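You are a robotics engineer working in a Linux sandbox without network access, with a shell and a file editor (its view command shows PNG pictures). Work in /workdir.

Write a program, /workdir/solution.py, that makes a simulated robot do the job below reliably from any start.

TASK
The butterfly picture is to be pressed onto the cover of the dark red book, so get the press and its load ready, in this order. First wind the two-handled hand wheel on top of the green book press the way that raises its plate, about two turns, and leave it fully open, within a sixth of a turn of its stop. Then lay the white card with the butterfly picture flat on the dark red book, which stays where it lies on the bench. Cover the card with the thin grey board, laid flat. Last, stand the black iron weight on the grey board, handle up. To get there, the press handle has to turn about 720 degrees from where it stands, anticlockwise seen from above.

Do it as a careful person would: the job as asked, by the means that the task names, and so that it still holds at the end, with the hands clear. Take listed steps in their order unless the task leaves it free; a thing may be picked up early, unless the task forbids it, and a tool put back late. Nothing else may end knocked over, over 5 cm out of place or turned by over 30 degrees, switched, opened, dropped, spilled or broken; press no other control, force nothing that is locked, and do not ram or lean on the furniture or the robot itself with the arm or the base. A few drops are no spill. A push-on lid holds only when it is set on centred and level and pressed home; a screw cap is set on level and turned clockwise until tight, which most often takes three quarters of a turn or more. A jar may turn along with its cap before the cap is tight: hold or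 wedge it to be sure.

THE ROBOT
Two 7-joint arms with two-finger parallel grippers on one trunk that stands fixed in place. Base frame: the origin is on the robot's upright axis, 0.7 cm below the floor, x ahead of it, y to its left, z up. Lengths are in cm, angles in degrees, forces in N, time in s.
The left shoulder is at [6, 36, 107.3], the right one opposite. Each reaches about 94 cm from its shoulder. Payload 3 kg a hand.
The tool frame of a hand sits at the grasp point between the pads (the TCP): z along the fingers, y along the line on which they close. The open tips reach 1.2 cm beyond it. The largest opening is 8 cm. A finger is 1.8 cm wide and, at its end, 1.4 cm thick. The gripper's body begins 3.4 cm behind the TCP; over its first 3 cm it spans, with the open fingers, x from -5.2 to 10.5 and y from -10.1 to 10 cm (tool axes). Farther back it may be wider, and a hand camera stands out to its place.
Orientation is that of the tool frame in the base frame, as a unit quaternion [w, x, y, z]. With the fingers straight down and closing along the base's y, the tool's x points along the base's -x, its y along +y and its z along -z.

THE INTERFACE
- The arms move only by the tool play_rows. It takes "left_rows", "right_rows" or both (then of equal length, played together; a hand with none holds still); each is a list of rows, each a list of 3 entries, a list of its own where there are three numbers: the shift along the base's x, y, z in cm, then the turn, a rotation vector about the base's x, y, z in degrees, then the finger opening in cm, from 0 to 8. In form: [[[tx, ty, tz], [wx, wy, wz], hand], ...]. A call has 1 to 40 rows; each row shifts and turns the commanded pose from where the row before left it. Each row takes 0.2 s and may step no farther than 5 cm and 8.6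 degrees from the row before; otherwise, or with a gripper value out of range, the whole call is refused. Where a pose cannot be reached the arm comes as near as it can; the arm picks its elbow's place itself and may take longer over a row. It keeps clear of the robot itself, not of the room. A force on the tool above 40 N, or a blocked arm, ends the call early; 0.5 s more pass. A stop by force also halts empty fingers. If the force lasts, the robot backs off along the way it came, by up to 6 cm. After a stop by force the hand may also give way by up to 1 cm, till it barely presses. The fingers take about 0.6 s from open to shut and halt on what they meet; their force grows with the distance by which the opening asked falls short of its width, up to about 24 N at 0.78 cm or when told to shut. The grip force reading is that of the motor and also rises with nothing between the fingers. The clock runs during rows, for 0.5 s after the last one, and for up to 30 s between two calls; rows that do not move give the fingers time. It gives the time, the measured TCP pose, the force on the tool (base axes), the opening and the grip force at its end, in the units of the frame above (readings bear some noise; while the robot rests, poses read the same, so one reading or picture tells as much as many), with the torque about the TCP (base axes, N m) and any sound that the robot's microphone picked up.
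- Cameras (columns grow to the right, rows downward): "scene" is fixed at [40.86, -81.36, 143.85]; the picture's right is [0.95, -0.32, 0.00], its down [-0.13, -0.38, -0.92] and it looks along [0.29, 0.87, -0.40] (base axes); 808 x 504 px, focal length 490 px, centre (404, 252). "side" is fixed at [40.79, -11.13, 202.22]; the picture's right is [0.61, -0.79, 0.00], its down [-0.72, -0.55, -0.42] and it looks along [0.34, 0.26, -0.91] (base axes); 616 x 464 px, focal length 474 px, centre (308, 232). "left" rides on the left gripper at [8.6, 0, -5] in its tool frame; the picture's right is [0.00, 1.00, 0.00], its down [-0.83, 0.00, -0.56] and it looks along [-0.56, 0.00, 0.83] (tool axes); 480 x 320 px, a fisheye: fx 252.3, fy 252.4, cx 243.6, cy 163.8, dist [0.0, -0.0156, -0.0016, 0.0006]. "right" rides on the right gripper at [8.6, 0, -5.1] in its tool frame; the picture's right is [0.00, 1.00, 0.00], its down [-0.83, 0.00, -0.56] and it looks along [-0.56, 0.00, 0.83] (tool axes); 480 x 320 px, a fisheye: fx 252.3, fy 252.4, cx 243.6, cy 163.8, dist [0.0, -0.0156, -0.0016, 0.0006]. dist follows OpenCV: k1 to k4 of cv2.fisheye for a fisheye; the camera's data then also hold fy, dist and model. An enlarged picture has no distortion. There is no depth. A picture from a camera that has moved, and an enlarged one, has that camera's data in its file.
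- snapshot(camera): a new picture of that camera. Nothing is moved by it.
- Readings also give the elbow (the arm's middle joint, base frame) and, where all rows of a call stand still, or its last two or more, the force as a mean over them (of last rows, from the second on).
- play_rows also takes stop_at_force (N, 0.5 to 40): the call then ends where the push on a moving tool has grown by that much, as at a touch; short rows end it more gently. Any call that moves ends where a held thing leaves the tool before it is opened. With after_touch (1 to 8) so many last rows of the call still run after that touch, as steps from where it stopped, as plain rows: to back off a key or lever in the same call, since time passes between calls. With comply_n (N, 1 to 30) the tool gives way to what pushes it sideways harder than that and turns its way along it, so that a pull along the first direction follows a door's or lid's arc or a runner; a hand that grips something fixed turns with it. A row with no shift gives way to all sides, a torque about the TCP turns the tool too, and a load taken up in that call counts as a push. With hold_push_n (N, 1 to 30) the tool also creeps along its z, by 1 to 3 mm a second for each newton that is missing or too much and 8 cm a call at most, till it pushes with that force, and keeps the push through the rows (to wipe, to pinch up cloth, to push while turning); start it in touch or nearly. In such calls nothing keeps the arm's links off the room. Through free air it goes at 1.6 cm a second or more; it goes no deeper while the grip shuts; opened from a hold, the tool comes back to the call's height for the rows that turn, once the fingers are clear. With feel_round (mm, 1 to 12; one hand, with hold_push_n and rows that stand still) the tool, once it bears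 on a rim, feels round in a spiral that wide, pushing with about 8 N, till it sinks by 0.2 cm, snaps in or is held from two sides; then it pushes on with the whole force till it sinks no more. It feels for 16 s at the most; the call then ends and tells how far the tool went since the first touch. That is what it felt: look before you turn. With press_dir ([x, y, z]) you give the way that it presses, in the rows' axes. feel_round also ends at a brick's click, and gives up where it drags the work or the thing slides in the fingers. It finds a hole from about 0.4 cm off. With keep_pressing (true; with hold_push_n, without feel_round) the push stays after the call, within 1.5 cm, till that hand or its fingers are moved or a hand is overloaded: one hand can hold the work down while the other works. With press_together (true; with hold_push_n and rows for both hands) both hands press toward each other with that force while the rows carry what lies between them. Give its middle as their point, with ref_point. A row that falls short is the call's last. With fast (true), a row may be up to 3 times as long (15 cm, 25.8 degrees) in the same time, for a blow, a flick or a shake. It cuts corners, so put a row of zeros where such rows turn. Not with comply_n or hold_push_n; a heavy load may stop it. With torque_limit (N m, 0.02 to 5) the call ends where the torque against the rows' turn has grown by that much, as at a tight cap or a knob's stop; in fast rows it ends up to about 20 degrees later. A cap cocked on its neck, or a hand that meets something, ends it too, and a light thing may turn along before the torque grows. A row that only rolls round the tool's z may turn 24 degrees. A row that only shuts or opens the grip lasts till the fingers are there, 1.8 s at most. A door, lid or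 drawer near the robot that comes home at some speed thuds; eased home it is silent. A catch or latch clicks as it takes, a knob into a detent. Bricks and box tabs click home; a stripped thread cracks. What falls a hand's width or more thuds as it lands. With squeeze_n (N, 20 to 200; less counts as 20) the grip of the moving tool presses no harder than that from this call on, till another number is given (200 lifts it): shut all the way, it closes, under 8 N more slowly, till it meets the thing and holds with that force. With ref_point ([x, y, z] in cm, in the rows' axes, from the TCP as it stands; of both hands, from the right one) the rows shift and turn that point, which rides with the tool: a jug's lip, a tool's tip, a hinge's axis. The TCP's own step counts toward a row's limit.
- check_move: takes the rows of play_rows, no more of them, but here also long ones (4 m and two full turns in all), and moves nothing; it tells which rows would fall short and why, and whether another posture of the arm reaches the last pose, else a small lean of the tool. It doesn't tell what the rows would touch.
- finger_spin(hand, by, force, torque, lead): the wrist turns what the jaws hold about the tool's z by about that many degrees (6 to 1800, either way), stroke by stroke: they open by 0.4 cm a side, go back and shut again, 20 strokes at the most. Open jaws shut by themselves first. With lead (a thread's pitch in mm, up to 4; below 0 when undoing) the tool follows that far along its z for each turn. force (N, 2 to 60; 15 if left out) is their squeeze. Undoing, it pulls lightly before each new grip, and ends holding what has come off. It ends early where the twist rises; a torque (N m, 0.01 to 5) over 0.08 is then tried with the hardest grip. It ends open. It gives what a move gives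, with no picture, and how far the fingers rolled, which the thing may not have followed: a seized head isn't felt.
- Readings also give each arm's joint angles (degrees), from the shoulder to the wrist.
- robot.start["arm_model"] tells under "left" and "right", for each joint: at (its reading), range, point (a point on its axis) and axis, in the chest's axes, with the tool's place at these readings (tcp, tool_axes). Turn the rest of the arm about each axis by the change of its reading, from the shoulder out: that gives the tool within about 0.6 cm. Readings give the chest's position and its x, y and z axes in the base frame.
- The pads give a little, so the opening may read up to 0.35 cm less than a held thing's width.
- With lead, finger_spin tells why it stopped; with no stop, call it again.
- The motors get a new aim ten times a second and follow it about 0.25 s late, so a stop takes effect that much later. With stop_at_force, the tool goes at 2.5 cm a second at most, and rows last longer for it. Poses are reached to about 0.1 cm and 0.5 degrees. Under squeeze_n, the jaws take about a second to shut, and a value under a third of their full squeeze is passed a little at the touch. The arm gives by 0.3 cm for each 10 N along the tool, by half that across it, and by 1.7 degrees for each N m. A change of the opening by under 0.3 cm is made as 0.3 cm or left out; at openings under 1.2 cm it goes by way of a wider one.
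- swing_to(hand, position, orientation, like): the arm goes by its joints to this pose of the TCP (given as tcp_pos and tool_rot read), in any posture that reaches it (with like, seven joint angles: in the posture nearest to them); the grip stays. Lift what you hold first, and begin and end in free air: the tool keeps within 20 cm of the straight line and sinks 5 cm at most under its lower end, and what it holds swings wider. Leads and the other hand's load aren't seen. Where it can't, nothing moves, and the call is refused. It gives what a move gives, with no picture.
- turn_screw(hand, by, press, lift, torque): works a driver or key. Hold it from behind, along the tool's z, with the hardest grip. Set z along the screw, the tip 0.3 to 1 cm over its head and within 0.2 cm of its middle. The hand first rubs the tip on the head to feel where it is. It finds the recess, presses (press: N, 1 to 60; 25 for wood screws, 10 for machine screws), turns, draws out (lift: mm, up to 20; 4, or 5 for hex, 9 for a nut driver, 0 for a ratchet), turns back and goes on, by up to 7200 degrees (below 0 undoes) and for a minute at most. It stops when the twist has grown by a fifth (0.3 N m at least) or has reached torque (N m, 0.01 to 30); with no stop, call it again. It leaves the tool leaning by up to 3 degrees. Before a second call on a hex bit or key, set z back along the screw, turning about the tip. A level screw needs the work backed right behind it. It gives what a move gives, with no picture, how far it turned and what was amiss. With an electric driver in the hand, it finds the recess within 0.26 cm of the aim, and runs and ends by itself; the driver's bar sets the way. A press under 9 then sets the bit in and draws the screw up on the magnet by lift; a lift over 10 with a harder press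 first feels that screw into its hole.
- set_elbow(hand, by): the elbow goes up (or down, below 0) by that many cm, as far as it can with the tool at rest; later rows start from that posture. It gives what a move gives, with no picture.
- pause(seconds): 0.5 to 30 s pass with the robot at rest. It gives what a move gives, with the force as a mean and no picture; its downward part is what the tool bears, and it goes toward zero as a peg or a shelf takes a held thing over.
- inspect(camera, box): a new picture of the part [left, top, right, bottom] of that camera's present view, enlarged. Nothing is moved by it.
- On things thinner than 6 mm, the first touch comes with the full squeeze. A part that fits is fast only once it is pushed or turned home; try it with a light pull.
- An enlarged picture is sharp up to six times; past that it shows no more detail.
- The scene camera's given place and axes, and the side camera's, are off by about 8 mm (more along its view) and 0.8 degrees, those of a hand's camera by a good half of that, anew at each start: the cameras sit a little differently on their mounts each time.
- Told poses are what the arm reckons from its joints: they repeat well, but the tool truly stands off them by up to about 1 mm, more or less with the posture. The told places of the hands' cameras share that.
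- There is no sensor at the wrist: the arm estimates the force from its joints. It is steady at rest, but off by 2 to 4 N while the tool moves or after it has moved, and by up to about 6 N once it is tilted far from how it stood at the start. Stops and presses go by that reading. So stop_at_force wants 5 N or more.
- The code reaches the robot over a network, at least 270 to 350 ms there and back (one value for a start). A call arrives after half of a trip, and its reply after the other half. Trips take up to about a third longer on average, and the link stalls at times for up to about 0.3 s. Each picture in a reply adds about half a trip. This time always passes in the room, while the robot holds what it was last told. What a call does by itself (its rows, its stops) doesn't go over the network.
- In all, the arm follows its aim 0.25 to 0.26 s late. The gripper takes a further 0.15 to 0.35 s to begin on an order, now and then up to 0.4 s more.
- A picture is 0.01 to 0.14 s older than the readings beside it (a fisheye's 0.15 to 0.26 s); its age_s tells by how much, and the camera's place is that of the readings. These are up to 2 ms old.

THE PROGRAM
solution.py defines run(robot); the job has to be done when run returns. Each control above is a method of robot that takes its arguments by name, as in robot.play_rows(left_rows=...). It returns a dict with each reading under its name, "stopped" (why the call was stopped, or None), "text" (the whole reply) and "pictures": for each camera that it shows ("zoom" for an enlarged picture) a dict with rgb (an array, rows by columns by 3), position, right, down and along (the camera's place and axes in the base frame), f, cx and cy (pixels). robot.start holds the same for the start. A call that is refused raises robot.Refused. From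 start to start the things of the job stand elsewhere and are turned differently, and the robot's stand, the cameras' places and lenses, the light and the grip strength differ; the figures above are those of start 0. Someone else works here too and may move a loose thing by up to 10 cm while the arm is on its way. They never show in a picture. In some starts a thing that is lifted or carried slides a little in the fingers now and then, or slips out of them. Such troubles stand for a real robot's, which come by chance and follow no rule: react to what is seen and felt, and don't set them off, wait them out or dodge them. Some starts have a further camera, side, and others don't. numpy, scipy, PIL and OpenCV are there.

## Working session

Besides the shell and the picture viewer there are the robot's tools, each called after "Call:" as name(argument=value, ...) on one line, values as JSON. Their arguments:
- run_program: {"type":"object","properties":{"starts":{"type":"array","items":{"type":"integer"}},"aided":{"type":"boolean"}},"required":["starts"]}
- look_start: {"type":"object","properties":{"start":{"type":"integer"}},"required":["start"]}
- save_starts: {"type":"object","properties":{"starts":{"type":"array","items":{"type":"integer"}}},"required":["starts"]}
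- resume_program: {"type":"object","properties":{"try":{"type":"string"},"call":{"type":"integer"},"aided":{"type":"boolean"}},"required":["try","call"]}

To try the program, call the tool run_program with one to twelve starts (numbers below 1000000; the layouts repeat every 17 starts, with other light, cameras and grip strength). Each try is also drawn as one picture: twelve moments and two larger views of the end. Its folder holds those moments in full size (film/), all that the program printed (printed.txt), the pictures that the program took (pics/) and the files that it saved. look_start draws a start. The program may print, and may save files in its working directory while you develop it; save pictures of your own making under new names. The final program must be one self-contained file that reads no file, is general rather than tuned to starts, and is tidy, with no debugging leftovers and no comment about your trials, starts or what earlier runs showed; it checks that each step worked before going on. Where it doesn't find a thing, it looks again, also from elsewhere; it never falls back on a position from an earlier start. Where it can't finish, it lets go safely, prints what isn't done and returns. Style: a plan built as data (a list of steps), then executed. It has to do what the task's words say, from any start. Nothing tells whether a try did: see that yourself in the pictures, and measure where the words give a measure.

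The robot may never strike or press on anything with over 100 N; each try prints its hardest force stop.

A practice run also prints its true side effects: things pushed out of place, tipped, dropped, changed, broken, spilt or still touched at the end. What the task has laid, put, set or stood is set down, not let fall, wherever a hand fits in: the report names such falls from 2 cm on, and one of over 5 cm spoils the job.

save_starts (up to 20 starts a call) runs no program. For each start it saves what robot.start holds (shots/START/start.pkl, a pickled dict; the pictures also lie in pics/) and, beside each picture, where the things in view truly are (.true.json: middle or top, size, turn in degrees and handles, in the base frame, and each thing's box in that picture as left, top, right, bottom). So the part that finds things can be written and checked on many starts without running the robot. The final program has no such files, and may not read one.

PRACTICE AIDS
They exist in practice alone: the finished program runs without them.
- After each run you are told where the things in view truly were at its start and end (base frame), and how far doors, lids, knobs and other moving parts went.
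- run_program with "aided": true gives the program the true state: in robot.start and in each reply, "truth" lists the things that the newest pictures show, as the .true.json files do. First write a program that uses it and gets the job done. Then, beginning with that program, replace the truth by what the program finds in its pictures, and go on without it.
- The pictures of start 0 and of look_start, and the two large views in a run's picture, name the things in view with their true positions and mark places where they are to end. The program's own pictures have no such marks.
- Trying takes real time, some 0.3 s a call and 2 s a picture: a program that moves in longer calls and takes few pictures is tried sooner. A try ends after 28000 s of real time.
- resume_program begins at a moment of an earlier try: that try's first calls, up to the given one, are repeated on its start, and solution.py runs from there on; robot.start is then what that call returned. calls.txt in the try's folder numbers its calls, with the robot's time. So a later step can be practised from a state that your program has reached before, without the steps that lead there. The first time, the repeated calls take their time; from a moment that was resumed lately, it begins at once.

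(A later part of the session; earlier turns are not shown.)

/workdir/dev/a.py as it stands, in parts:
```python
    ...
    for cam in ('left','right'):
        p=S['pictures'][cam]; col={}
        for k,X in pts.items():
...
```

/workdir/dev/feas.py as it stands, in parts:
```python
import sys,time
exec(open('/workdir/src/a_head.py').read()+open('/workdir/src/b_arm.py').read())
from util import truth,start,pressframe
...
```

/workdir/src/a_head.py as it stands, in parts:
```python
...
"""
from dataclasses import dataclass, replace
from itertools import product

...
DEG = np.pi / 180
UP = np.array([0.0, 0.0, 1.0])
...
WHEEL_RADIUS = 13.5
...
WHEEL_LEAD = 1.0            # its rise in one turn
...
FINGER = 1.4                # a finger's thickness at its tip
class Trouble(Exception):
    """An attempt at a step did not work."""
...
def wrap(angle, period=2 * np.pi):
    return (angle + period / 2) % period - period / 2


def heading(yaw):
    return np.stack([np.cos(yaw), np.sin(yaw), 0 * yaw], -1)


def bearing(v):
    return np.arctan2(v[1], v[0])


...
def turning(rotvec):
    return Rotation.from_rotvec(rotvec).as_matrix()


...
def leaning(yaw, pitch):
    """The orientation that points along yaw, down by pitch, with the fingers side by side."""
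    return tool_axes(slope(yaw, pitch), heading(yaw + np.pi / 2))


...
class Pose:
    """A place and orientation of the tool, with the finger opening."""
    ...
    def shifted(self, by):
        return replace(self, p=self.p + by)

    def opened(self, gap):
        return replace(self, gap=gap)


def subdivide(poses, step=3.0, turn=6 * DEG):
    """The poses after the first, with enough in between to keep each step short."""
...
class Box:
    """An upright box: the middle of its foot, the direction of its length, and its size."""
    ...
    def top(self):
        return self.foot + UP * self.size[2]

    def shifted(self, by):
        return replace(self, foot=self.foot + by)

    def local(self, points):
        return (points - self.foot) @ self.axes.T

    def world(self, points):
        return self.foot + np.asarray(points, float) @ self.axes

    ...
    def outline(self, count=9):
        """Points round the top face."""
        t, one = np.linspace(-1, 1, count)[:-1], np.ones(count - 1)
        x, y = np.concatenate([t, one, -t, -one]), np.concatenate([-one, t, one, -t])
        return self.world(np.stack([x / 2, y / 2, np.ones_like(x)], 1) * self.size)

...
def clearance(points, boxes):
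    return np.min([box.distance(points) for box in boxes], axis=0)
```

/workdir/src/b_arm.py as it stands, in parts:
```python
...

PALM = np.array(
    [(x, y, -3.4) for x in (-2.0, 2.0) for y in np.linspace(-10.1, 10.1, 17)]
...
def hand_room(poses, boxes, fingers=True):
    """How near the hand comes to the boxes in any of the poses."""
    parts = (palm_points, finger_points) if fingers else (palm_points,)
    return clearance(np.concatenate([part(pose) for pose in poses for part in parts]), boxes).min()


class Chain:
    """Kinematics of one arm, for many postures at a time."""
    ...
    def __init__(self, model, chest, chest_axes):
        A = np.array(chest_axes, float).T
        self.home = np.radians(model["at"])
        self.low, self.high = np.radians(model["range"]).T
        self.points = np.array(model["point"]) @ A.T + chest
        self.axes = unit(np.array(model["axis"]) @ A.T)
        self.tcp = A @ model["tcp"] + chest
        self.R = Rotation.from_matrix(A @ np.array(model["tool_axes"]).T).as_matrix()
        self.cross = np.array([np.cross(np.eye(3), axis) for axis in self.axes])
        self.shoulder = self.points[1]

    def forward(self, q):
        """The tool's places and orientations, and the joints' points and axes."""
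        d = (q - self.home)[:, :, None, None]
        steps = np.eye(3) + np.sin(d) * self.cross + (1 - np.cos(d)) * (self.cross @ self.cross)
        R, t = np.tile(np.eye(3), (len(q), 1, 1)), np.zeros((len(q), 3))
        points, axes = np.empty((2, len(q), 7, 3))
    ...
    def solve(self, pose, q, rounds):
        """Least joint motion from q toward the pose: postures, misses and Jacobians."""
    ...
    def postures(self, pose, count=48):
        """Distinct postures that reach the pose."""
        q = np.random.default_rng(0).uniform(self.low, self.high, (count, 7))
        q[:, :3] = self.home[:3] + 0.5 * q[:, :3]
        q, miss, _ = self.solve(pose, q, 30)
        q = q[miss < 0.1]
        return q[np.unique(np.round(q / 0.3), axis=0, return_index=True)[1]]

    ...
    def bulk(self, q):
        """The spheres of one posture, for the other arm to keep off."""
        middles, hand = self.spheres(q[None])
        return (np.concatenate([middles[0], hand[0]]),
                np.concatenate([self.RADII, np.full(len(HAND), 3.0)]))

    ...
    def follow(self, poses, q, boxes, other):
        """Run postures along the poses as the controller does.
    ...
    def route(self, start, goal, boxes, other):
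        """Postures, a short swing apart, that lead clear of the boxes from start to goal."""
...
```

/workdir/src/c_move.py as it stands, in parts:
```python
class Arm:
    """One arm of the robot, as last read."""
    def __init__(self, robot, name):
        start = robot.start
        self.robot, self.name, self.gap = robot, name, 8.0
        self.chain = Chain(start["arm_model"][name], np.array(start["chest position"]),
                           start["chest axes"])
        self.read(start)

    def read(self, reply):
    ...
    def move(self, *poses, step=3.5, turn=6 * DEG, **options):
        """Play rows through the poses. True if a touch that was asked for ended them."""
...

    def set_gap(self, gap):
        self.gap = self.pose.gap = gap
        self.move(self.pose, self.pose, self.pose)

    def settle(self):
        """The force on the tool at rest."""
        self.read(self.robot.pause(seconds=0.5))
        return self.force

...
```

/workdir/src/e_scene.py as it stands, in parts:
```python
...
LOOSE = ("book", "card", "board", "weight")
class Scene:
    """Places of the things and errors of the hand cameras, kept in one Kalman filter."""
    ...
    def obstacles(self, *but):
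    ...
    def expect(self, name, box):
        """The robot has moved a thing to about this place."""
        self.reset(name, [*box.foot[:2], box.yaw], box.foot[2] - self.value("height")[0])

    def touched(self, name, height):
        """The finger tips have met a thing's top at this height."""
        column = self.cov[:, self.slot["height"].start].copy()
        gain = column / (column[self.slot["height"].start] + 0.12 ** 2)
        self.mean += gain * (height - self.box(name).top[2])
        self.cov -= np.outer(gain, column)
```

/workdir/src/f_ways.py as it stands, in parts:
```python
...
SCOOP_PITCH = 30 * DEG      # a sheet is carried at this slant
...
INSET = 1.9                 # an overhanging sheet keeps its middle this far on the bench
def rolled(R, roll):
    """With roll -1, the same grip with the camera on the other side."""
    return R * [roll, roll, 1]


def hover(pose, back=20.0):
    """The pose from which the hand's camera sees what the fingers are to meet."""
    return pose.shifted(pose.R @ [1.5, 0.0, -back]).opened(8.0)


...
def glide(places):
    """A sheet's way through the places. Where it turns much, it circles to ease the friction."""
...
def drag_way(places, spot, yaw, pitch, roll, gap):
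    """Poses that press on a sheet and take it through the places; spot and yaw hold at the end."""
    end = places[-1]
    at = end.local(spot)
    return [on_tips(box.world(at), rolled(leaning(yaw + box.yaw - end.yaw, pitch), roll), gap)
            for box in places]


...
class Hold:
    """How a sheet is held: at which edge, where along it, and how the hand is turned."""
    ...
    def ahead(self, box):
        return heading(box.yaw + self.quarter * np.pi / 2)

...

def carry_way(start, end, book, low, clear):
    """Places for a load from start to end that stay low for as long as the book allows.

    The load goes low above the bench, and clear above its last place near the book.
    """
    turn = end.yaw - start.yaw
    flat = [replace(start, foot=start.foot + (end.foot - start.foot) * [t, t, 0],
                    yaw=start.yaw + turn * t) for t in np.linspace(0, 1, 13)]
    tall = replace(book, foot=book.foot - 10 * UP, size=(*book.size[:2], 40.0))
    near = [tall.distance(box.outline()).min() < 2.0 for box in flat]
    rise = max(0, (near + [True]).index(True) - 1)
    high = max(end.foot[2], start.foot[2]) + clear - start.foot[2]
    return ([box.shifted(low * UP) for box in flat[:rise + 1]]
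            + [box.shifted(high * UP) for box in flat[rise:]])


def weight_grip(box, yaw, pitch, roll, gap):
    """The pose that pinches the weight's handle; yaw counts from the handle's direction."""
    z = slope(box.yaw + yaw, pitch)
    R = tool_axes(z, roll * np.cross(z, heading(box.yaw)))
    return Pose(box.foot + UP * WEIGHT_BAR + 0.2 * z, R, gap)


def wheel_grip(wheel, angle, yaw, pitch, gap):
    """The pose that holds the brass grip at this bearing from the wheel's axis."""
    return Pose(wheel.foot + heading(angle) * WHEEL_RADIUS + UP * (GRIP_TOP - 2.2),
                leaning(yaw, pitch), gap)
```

```bash
cd /workdir
python - <<'E'
s=open('src/f_ways.py').read()
i=s.index("def carry_way("); j=s.index("def weight_grip(")
s=s[:i]+'''def carry_way(places, book, low, high):
    """A load's way through the places: low above its start until it nears the book, then high."""
    flat = [replace(a, foot=np.append((a.foot + (b.foot - a.foot) * t)[:2], places[0].foot[2]),
                    yaw=a.yaw + (b.yaw - a.yaw) * t)
            for a, b in zip(places, places[1:]) for t in np.linspace(0, 1, 11)]
    rise = max(0, ([apart(box, [book]) < 2.0 for box in flat] + [True]).index(True) - 1)
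    high += max(0, places[-1].foot[2] - places[0].foot[2])
    return ([box.shifted(min(low, high) * UP) for box in flat[:rise + 1]]
            + [box.shifted(high * UP) for box in flat[rise:]])


'''+s[j:]
open('src/f_ways.py','w').write(s)
s=open('src/a_head.py').read()
s=s.rstrip('\n')+'''


def apart(box, others):
    """The least distance between a box and the others, as seen from above."""
    def gap(a, b):
        d = np.abs(a.local(b.outline())[:, :2]) - np.array(a.size[:2]) / 2
        return (np.linalg.norm(np.maximum(d, 0), axis=1) + np.minimum(d.max(1), 0)).min()

    return min(min(gap(box, other), gap(other, box)) for other in others)
'''
open('src/a_head.py','w').write(s)
E
cat > src/g_robot.py <<'E'


# ---------------------------------------------------------------- choosing, going and looking

@dataclass
class Choice:
    """An option that an arm can carry out, and the posture in which it begins."""
    score: float
    arm: Arm
    option: tuple
    first: Pose
    posture: np.ndarray
    swing: bool


class Worker:
    """Both arms, with what they know of the scene."""

    def __init__(self, robot):
        self.robot, self.scene, self.seen = robot, Scene(), set()
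        self.arms = [Arm(robot, "left"), Arm(robot, "right")]
        self.rest = {arm: self.rest_posture(arm) for arm in self.arms}
        self.active = None
        self.unconfirmed = None

    @staticmethod
    def rest_pose(arm):
        return Pose(arm.chain.shoulder + [30.0, -6.0, 24.0], leaning(0.0, 90 * DEG), 8.0)

    def rest_posture(self, arm):
        return arm.chain.solve(self.rest_pose(arm), arm.q[None], 30)[0][0]

    def other(self, arm):
        return self.arms[1 - self.arms.index(arm)]

    def straight(self, arm, pose, other):
        """The posture in which the hand arrives if it goes straight to the pose, if it can."""
        way, boxes = [arm.pose, pose], self.scene.obstacles()
        if hand_room(subdivide(way), boxes) < min(4.0, hand_room([arm.pose], boxes) - 0.1):
            return np.empty((0, 7))
        ease, q = arm.chain.follow(way, arm.q[None], boxes, other)
        return q[ease > 0.25]

    def rate(self, arm, poses, boxes):
        """How well the arm can run through the poses: score, first posture, need of a swing."""
        if not all(arm.chain.may_reach(pose) for pose in poses):
            return -np.inf, None, False
        other = self.other(arm).chain.bulk(self.rest[self.other(arm)])
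        direct = self.straight(arm, poses[0], other)
        q = np.concatenate([direct, arm.chain.postures(poses[0])])
        if not len(q):
            return -np.inf, None, False
        effort = 0.1 + 0.05 * np.abs(q - arm.q).max(1)
        effort[:len(direct)] = 0
        ease, _ = arm.chain.follow(poses, q, boxes, other)
        score = np.where(ease > 0, np.minimum(ease / 0.6, 1) - effort, -np.inf)
        return score.max(), q[score.argmax()], score.argmax() >= len(direct)

    def choose(self, options, build, arms=None, but=()):
        """The best of the (cost, *option) tuples; build turns an option into stretches of poses."""
        best, boxes, rated = None, self.scene.obstacles(*but), 0
        for cost, *option in sorted(options, key=lambda entry: entry[0]):
            if best and best.score > 0.8 - cost - 0.004 * rated:
                break
            poses = [pose for stretch in build(*option) or () for pose in stretch]
            for arm in (arms or self.arms) if poses else ():
                score, posture, swing = self.rate(arm, poses, boxes)
                score -= cost + 0.05 * (arm is not self.active)
                rated += best is not None
                if score > (best.score if best else -np.inf):
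                    best = Choice(score, arm, option, poses[0], posture, swing)
        return best

    def swing(self, arm, posture):
        other = self.other(arm)
        for q in arm.chain.route(arm.q, posture, self.scene.obstacles(), other.chain.bulk(other.q)):
            arm.swing(q)

    def park(self, arm):
        other, pose = self.other(arm), self.rest_pose(arm)
        if np.abs(arm.q - self.rest[arm]).max() < 15 * DEG:
            return
        q = self.straight(arm, pose, other.chain.bulk(other.q))
        if len(q) and np.abs(q - self.rest[arm]).max() < 15 * DEG:
            arm.move(pose)
        else:
            self.swing(arm, self.rest[arm])

    def go(self, choice):
        """Bring the chosen arm to its first pose, and the other one out of its way."""
        if choice is None:
            raise Trouble("neither arm can get there")
        self.active = self.other(choice.arm)
        self.park(self.active)
        self.active = choice.arm
        if choice.swing:
            self.swing(choice.arm, choice.posture)
        choice.arm.move(choice.first)
        return choice.arm

    def look(self, arm):
        reply = self.robot.snapshot(camera=arm.name)
        self.seen = self.scene.observe(View(reply["pictures"][arm.name], arm))

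    def look_at(self, point, back, side=0.0, arms=None):
        """Look at a point from above, with the hand turned by about side."""
        def build(yaw, pitch, roll):
            pose = hover(Pose(point, rolled(leaning(yaw, pitch), roll), 8.0), back)
            return hand_room([pose], boxes) > 5 and [[pose]]

        boxes, yaw = self.scene.obstacles(), self.scene.bench.yaw + side
        options = [(0.008 * (90 - pitch) + 0.005 * abs(turn) + 0.1 * (roll < 0),
                    yaw + turn * DEG, pitch * DEG, roll)
                   for turn in (0, -25, 25, -50, 50)
                   for pitch, roll in ((90, 1), (75, 1), (75, -1), (60, -1), (45, -1))]
        self.look(self.go(self.choose(options, build, arms)))

    def find(self, name):
        """Make sure where a thing is; where it is not seen, look again from elsewhere."""
        bench = self.scene.bench
        last = [self.scene.box(name).foot] * 3 if name in self.scene.level else []
        sweep = [bench.world([12, across, 0]) for across in (-35, -10, -60)]
        sides = [0, 50 * DEG, -50 * DEG] * 2
        for point, back, side in zip(last + sweep, (24, 30, 30, 36, 36, 36), sides):
            if name in self.seen:
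                break
            with suppress(Trouble):
                self.look_at(point, back, side)
        if name not in self.seen:
            raise Trouble(f"the {name} is not to be seen")
        return self.scene.box(name)

    def approach(self, name, choice, build):
        """Go to the chosen first pose, look, and fit the poses to where the thing is now."""
        arm, before = self.go(choice), self.scene.box(name)
        self.look(arm)
        now = self.scene.box(name)
        if name not in self.seen and self.unconfirmed != name:
            self.unconfirmed = name
            raise Trouble(f"the {name} is not where it was")
        stretches = build(*choice.option)
        if (not stretches or np.linalg.norm(now.foot - before.foot) > 1.5
                or abs(now.yaw - before.yaw) > 8 * DEG):
            raise Trouble(f"the {name} has moved")
        self.seen, self.unconfirmed = set(), None
        return arm, stretches

    def let_go(self):
        """Set down what the working hand holds, open it and draw it back."""
        arm = self.active
        if arm is None:
            return
        with suppress(Trouble):
            arm.settle()
            if arm.loaded and arm.holds():
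                arm.move(arm.pose.shifted(-9 * UP), step=0.4, stop_at_force=6)
        arm.loaded = False
        if hand_room([arm.pose], self.scene.obstacles()) < 5:
            with suppress(Trouble):
                arm.set_gap(max(arm.gap, arm.width + 1.6))
                arm.creep(arm.pose.shifted(-4 * arm.pose.R[:, 2]))
            with suppress(Trouble):
                arm.creep(arm.pose.shifted(12 * UP))
        with suppress(Trouble):
            arm.set_gap(8.0)
E
cat > src/h_job.py <<'E'


# ---------------------------------------------------------------- the job

class Job(Worker):
    """The checks and actions that the plan is made of."""
    TURNS = 720 * DEG

    def __init__(self, robot):
        super().__init__(robot)
        self.surveyed = False
        self.turned = 0.0           # how far the wheel has been wound
        self.effort = 12.0          # the push at which a stroke halts
        self.stops = []             # how far it had been wound whenever it went no farther

    # The survey

    def knows_bench(self):
        return self.surveyed

    def survey(self):
        """Find the things, and learn the cameras' errors by looking with the hands turned."""
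        for arm in self.arms:
            self.look(arm)
        if "press" not in self.scene.level:
            self.seek_press()
        for arm, across in zip(self.arms[::-1], (-38, -14)):
            for side in (-55 * DEG, 55 * DEG, 0.0):
                with suppress(Trouble):
                    self.look_at(self.scene.bench.world([7, across, 0]), 30, side, [arm])
        for name in LOOSE:
            if name not in self.scene.level:
                self.find(name)
        self.surveyed = True

    def seek_press(self):
        """Turn each hand where it stands until its camera shows the press."""
        for arm, turn in product(self.arms, (40, -80, 40)):
            arm.move(replace(arm.pose, R=turning(UP * turn * DEG) @ arm.pose.R))
            self.look(arm)
            if "press" in self.scene.level:
                return
        raise Trouble("the press is not to be seen")

    # The wheel

    def press_is_open(self):
        """The wheel has met its stop where it should, or twice at the same place."""
        return bool(self.stops) and (
            abs(self.stops[-1] - self.TURNS) < 30 * DEG
            or any(abs(self.stops[-1] - stop) < 10 * DEG for stop in self.stops[:-1]))

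    def wind(self):
        """Take the grip on the left and bring it round the front to the right."""
        def span(yaw):
            start = wrap(self.scene.box("wheel").yaw - yaw + 25 * DEG, np.pi) - 25 * DEG
            last = start + max(self.TURNS - self.turned, 0) + 15 * DEG
            end = max(last, start + 60 * DEG) if last < 120 * DEG else 90 * DEG
            return yaw + np.pi + start, yaw + np.pi + min(end, 120 * DEG)

        def build(yaw, pitch):
            arc = [wheel_grip(self.scene.box("wheel"), angle, yaw, pitch, 8.0)
                   for angle in np.linspace(*span(yaw), 9)]
            return [hover(arc[0], 16), hover(arc[0], 6), arc[0]], arc, [hover(arc[-1], 16)]

        options = [(0.005 * abs(turn) + 0.003 * abs(pitch - 45),
                    self.scene.bench.yaw + turn * DEG, pitch * DEG)
                   for turn in (0, -12, 12) for pitch in (20, 28, 36, 45, 55, 65, 78)]
        choice = self.choose(options, build, but=["wheel"])
        arm, (entry, _, _) = self.approach("wheel", choice, build)
        arm.move(entry[1])
        arm.creep(entry[2])
        arm.set_gap(0.0)
        self.stroke(arm, *span(choice.option[0]))
        arm.set_gap(8.0)
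        arm.move(hover(arm.pose, 6), step=1.0)
        arm.move(hover(arm.pose, 10))

    def stroke(self, arm, angle, end):
        """Lead the held grip round, easing any strain across its path, up to the end or the stop."""
        centre, halts = arm.pose.p - WHEEL_RADIUS * heading(angle), 0
        while end - angle > 2 * DEG:
            if not 1.2 < arm.width < 3.4:
                raise Trouble("the wheel's grip is not in the hand")
            to_stop = self.TURNS - self.turned
            slow = -30 * DEG < to_stop < 20 * DEG
            sweep = min(end - angle, np.clip(to_stop - 15 * DEG, 12 * DEG, 30 * DEG))
            relief = heading(angle) * (arm.force @ heading(angle)) / 90
            arc = [arm.pose.shifted(WHEEL_RADIUS * (heading(angle + a) - heading(angle)) + relief
                                    + UP * WHEEL_LEAD * a / (2 * np.pi))
                   for a in np.linspace(0, sweep, 7)[1:]]
            try:
                halted = arm.move(*arc, step=0.25 if slow else 1.5,
                                  stop_at_force=self.effort + 5 * min(halts, 1))
            finally:
                gained = wrap(bearing(arm.pose.p - centre) - angle)
                angle, self.turned = angle + gained, self.turned + gained
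                centre = arm.pose.p - WHEEL_RADIUS * heading(angle)
                self.scene.turn_wheel(gained)
            halts = halts + 1 if halted and gained < 4 * DEG else int(halted)
            if halts and self.turned < self.TURNS - 60 * DEG and self.effort < 30:
                self.effort, halts = self.effort + 5, 0
            if halts > 1:
                self.stops.append(self.turned)
                return

    # The card and the board

    def goal(self, name, base):
        """Where a thing belongs on its base, with the least turn from how it lies."""
        box, under = self.scene.box(name), self.scene.box(base)
        period = np.pi / 2 if base == "book" else np.pi
        return Box(under.top, box.yaw + wrap(under.yaw - box.yaw, period), box.size)

    def lies_on(self, name, base, off, askew):
        box, goal = self.find(name), self.goal(name, base)
        return (np.linalg.norm(box.foot - goal.foot) < off and abs(box.yaw - goal.yaw) < askew * DEG)

    def lay(self, name, base):
        """Do the next thing that brings a sheet onto its base: drag, carry or centre it."""
        box, bench = self.find(name), self.scene.bench
        if self.scene.level[name] > 0:
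            return self.slide(name, lambda: [self.goal(name, base)])
        build = partial(self.transfer_way, name, base)
        if bench.local(box.foot)[0] < 6:
            choice = self.choose(self.transfer_options(name, base, [(0, None)]), build)
            if choice and choice.score > 0.2:
                return self.transfer(name, choice, build)
        ways = self.edge_ways(name)
        starts = [(cost, places[-1]) for cost, places in ways]
        choice = self.choose(self.transfer_options(name, base, starts), build)
        if choice is None:
            raise Trouble(f"no way to pick the {name} up")
        self.slide(name, lambda: next(way for _, way in ways if way[-1] is choice.option[0]))

    def edge_ways(self, name):
        """Ways to drag a sheet to an overhang, each with its cost."""
        box, bench = self.scene.box(name), self.scene.bench
        inward, across, _ = bench.local(box.foot)
        low = [other for other in self.scene.obstacles("bench", "wheel")
               if abs(other.foot[2] - bench.foot[2]) < 0.5]
        slack = [min(0.6, apart(box, [other]) - 0.1) for other in low]

        def price(places):
            way = [replace(a, foot=a.foot + (b.foot - a.foot) * t, yaw=a.yaw + (b.yaw - a.yaw) * t)
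                   for a, b in zip([box] + places, places) for t in np.linspace(0.1, 1, 10)]
            depth = [max(0, need - min(apart(step, [other]) for step in way))
                     if apart(box, [other]) < 25 else 0 for other, need in zip(low, slack)]
            return sum(d * (0.1 if other.size[2] < 1 else 1) for d, other in zip(depth, low))

        ways = []
        square = wrap(bench.yaw - box.yaw, np.pi / 2)
        turns = [0.0] + [square + k * 22.5 * DEG for k in range(-5, 6)]
        for turn, aside in product(turns, (0, -3, 3, -7, 7, -13, 13)):
            end = Box(bench.world([INSET, across + aside, 0]), box.yaw + turn, box.size)
            vias = [[], [replace(box, foot=bench.world([INSET + 1, across, 0]))],
                    [replace(box, foot=bench.world([inward, across + aside, 0]))]]
            harm, places = min(((price(via + [end]) + 0.03 * len(via), via + [end]) for via in vias),
                               key=lambda entry: entry[0])
            if harm < 0.5:
                ways.append((harm + 0.004 * abs(turn) / DEG + 0.012 * abs(aside), places))
        return ways

    def transfer_options(self, name, base, starts):
        """Holds and final turns for a sheet at each (cost, start); None is where it lies."""
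        bench, under = self.scene.bench, self.scene.box(base)
        ends = np.arange(4) * np.pi / 2 if base == "book" else (0, np.pi)
        for (cost, start), quarter, end in product(starts, range(4), ends):
            box = start or self.scene.box(name)
            oblique = wrap(box.yaw + quarter * np.pi / 2 - bench.yaw) / DEG
            final = wrap(under.yaw + end + quarter * np.pi / 2 - bench.yaw) / DEG
            if abs(oblique) > 62 or abs(final) > 115:
                continue
            aside = np.clip(oblique / 15, -2.5, 2.5)
            for skew, roll in product((0, -15, 15, -30, 30), (1, -1)):
                yield (cost + 0.002 * abs(oblique) + 0.002 * abs(final) + 0.003 * abs(skew),
                       start, Hold(quarter, aside, skew * DEG, roll), end)

    def transfer_way(self, name, base, start, hold, end):
        """The poses to pick a sheet up, carry it and put it down; short of its goal if need be."""
        start, under, bench = start or self.scene.box(name), self.scene.box(base), self.scene.bench
        boxes = self.scene.obstacles()

        def fits(poses, fingers=0.25):
            return hand_room(poses, boxes) > fingers and hand_room(poses, boxes, False) > 0.7

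        pick = hold.pick(start)
        if not fits(pick[:3] + subdivide(pick[3:]), 0.45):
            return None
        goal = Box(under.top, start.yaw + wrap(under.yaw + end - start.yaw), start.size)
        for short in (0.0, 1.5, 3.0, 4.0):
            place = goal.shifted(-short * hold.ahead(goal))
            put = hold.put(place)
            if fits(put):
                break
        else:
            return None
        via = replace(place, foot=bench.world([bench.local(start.foot)[0] + 2.5,
                                               bench.local(place.foot)[1], 0]))
        for low, high in ((1.0, 1.0), (9.0, 1.0), (9.0, 3.5)):
            places = carry_way([start, via, place], self.scene.box("book"), low, high)
            carry = [hold.pose(box, SCOOP_PITCH, 0.0) for box in places]
            if fits(carry) and clearance(np.concatenate([b.outline() for b in places]), boxes).min() > 0.6:
                self.landing = place
                return pick, carry, put
        return None

    def transfer(self, name, choice, build):
        arm, (pick, carry, put) = self.approach(name, choice, build)
        arm.move(pick[1].shifted(6 * UP))
        arm.creep(*pick[1:])
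        self.scene.expect(name, self.scene.box(name))
        self.carry(arm, name, carry)
        arm.move(put[0], step=0.4)
        arm.loaded = False
        self.scene.expect(name, self.landing)
        arm.move(*put[1:-1], step=0.4)
        arm.move(put[-1], step=2.0)
        self.look(arm)

    def carry(self, arm, name, poses):
        arm.set_gap(0.0)
        arm.loaded = True
        if not arm.holds():
            raise Trouble(f"the {name} is not in the hand")
        arm.move(*poses, step=1.5, turn=4 * DEG)
        if not arm.holds():
            raise Trouble(f"the {name} has slipped out")

    def slide(self, name, places):
        """Press on a sheet with both finger tips and drag it through the places."""
        def build(inward, yaw, pitch, roll, gap):
            way = glide([self.scene.box(name)] + places())
            poses = drag_way(way, way[-1].top + heading(bench.yaw) * inward, yaw, pitch, roll, gap)
            tips = poses[-1].p + np.outer([-1, 1], poses[-1].R[:, 1]) * (gap + FINGER) / 2
            if (np.any(np.abs(way[-1].local(tips)[:, :2]) > np.array(way[-1].size[:2]) / 2 - 0.8)
                    or bench.local(tips)[:, 0].min() < 1.5 and not raised
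                    or hand_room(poses, boxes) < 0.1 + 0.3 * (not raised)
                    or hand_room(poses, self.scene.obstacles(), False) < 1.0):
                return None
            return [hover(poses[0]), poses[0].shifted(3 * UP)], poses, [hover(poses[-1])]

        bench, raised = self.scene.bench, self.scene.level[name] > 0
        boxes = self.scene.obstacles("bench")
        turn = places()[-1].yaw - self.scene.box(name).yaw
        options = [(0.004 * (90 - pitch) + 0.002 * abs(side - turn / 2 / DEG) + 0.03 * (6.5 - gap)
                    + 0.03 * inward + 0.05 * (roll < 0),
                    inward, bench.yaw + side * DEG, pitch * DEG, roll, gap)
                   for inward in ((0.0,) if raised else (1.0, 2.2)) for gap in (6.5, 4.5, 2.0)
                   for side in (0, -20, 20, -45, 45, -70, 70)
                   for pitch, roll in ((90, 1), (78, 1), (78, -1), (62, -1), (48, -1))]
        arm, (entry, poses, _) = self.approach(name, self.choose(options, build), build)
        box = self.scene.box(name)
        arm.move(entry[1], step=2.5)
        if not arm.move(poses[0].shifted(-1.2 * UP), step=0.3, stop_at_force=6):
            raise Trouble(f"the fingers did not meet the {name}")
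        sunk = arm.pose.p[2] - poses[0].p[2]
        if sunk > 1.2:
            raise Trouble(f"something is in the way above the {name}")
        self.scene.touched(name, box.top[2] + sunk)
        end = places()[-1]
        self.scene.expect(name, end.shifted(UP * (self.scene.box(name).foot[2] - end.foot[2])))
        arm.move(arm.pose, arm.pose, *[pose.shifted(sunk * UP) for pose in poses],
                 step=0.5, turn=3 * DEG, hold_push_n=6, press_dir=[0, 0, -1])
        arm.move(arm.pose.shifted(3 * UP), step=0.8)
        arm.move(hover(poses[-1]))
        self.look(arm)

    # The weight

    def stand(self, name, base):
        """Take the weight by its handle and set it down on the middle of its base."""
        def build(yaw, pitch, roll, turn):
            box, boxes = self.scene.box(name), self.scene.obstacles(name)
            goal = Box(self.scene.box(base).top, box.yaw + turn, box.size)
            places = carry_way([box, goal], self.scene.box("book"), 1.5, 1.5)
            take, put = (weight_grip(at, yaw, pitch, roll, 3.8) for at in (box, goal))
            carry = [weight_grip(at, yaw, pitch, roll, 0.0) for at in places]
            entry, leave = ([hover(pose), pose.shifted(-5 * pose.R[:, 2]), pose] for pose in (take, put))
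            if (min(hand_room(subdivide(entry), boxes + [box]), hand_room(carry, boxes),
                    hand_room(subdivide(leave), boxes + [goal])) < 0.5
                    or clearance(np.concatenate([at.outline() for at in places]), boxes).min() < 0.5):
                return None
            self.landing = goal
            return entry, carry, leave[::-1]

        box, bench = self.find(name), self.scene.bench
        square = self.goal(name, base).yaw - box.yaw
        turns = [(0.0, square), (0.1, square - np.sign(square) * np.pi),
                 (0.15, wrap(square, np.pi / 2)), (0.2, 0.0), (0.25, 0.6), (0.25, -0.6)]
        options = [(cost + 0.005 * (90 - pitch) + 0.001 * (abs(side) + abs(turn) / DEG),
                    bench.yaw + side * DEG - box.yaw, pitch * DEG, roll, turn)
                   for pitch in (90, 75, 60, 45, 35, 27) for roll in (1, -1) for cost, turn in turns
                   for side in (range(-60, 61, 15) if pitch < 90 else [0])]
        arm, (entry, carry, leave) = self.approach(name, self.choose(options, build), build)
        arm.move(entry[1], step=2.5)
        arm.creep(entry[2])
        self.scene.expect(name, self.scene.box(name))
        self.carry(arm, name, carry)
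        if not arm.move(leave[0].shifted(-1.0 * UP).opened(0.0), step=0.25, stop_at_force=6):
            raise Trouble(f"the {name} did not meet the {base}")
        arm.loaded = False
        self.scene.expect(name, self.landing)
        arm.set_gap(3.8)
        arm.move(leave[1], step=0.8)
        arm.move(leave[2])
        self.look(arm)

    # The end

    def hands_are_clear(self):
        return all(hand_room([arm.pose], self.scene.obstacles()) > 12 for arm in self.arms)

    def clear_hands(self):
        for arm in self.arms:
            self.park(arm)


@dataclass
class Step:
    """A part of the job: act is repeated until done says that it holds."""
    words: str
    done: object
    act: object
    tries: int


def plan(job):
    return [
        Step("find the press and its load", job.knows_bench, job.survey, 3),
        Step("wind the press fully open", job.press_is_open, job.wind, 12),
        Step("lay the card on the book", partial(job.lies_on, "card", "book", 0.6, 4),
             partial(job.lay, "card", "book"), 20),
        Step("cover the card with the board", partial(job.lies_on, "board", "card", 0.25, 1.5),
             partial(job.lay, "board", "card"), 24),
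        Step("stand the weight on the board", partial(job.lies_on, "weight", "board", 1.2, 90),
             partial(job.stand, "weight", "board"), 8),
        Step("take the hands clear", job.hands_are_clear, job.clear_hands, 2),
    ]


def carry_out(job, step):
    """Work at a step until it holds. True if it does."""
    for left in range(step.tries, -1, -1):
        try:
            if step.done():
                return True
            if left:
                step.act()
        except (Trouble, job.robot.Refused) as trouble:
            print(f"{step.words}: {trouble}")
            job.let_go()
    return False


def run(robot):
    job = Job(robot)
    steps = plan(job)
    for done, step in enumerate(steps):
        if not carry_out(job, step):
            with suppress(Trouble):
                job.clear_hands()
            print("Not done: " + "; ".join(rest.words for rest in steps[done:]))
            return
        print(f"Done: {step.words}")
E
python - <<'E'
s=open('/workdir/src/a_head.py').read()
s=s.replace("from dataclasses import dataclass, replace\n","from contextlib import suppress\nfrom dataclasses import dataclass, replace\nfrom functools import partial\n")
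open('/workdir/src/a_head.py','w').write(s)
s=open('/workdir/src/b_arm.py').read()
s=s.replace('''        self.shoulder = self.points[1]
''','''        self.shoulder = self.points[1]
        self.last_joint = self.R.T @ (self.points[6] - self.tcp)

    def may_reach(self, pose):
        """A quick test that rules out poses too far away."""
        return np.linalg.norm(pose.p + pose.R @ self.last_joint - self.shoulder) < REACH
''').replace("PALM = np.array(","REACH = 81.0                # from the shoulder to the last joint\nPALM = np.array(")
open('/workdir/src/b_arm.py','w').write(s)
s=open('/workdir/src/c_move.py').read()
s=s.replace("self.robot, self.name, self.gap = robot, name, 8.0","self.robot, self.name, self.gap, self.loaded = robot, name, 8.0, False")
s=s.replace('''    def set_gap(self''','''    def creep(self, *poses):
        """Move slowly where nothing should be met."""
        if self.move(*poses, step=1.0, turn=3 * DEG, stop_at_force=14):
            raise Trouble(f"the {self.name} hand has met something")

    def holds(self):
        return self.width > 0.04 and self.squeeze > 5

    def set_gap(self''').replace("self.gap = self.pose.gap = gap\n","self.gap = self.pose.gap = min(gap, 8.0)\n")
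open('/workdir/src/c_move.py','w').write(s)
s=open('/workdir/src/e_scene.py').read()
s=s.replace('''    def touched(self''','''    def turn_wheel(self, angle):
        slot = self.slot["wheel"]
        self.mean[slot] += [WHEEL_LEAD * angle / (2 * np.pi), angle]
        self.cov[slot, slot] += np.diag([0.01, 1.5 * DEG]) ** 2

    def touched(self''')
open('/workdir/src/e_scene.py','w').write(s)
E
cd dev; python - <<'E'
from util import start
import numpy as np
S=start(0); m=S['arm_model']['left']; print(np.array(m['point']).round(1), m['tcp'], np.array(m['range']))
exec(open('../src/a_head.py').read()+open('../src/b_arm.py').read())
c=Chain(m,np.array(S['chest position']),S['chest axes']); print(c.last_joint)
q=np.random.uniform(c.low,c.high,(50000,7)); p,R,P,A=c.forward(q); print(np.linalg.norm(P[:,6]-c.shoulder,axis=1).max(),np.linalg.norm(p-c.shoulder,axis=1).max())
E
```

```text
[[ 6.  36.   0. ]
 [ 6.  36.   0. ]
 [-1.2 38.5 30.7]
 [ 5.9 34.8 32.6]
 [38.8 17.5 45.5]
 [38.8 17.5 45.5]
 [46.6 13.5 34.8]] [46.61, 13.47, 24.8] [[-164.  164.]
 [ -99.   99.]
 [-164.  164.]
 [   6.  174.]
 [-164.  164.]
 [ -33.  179.]
 [-209.  119.]]
[-9.99999990e-04 -4.99999992e-08 -9.99999995e+00]
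85.79368875139721 94.42699463003497
```

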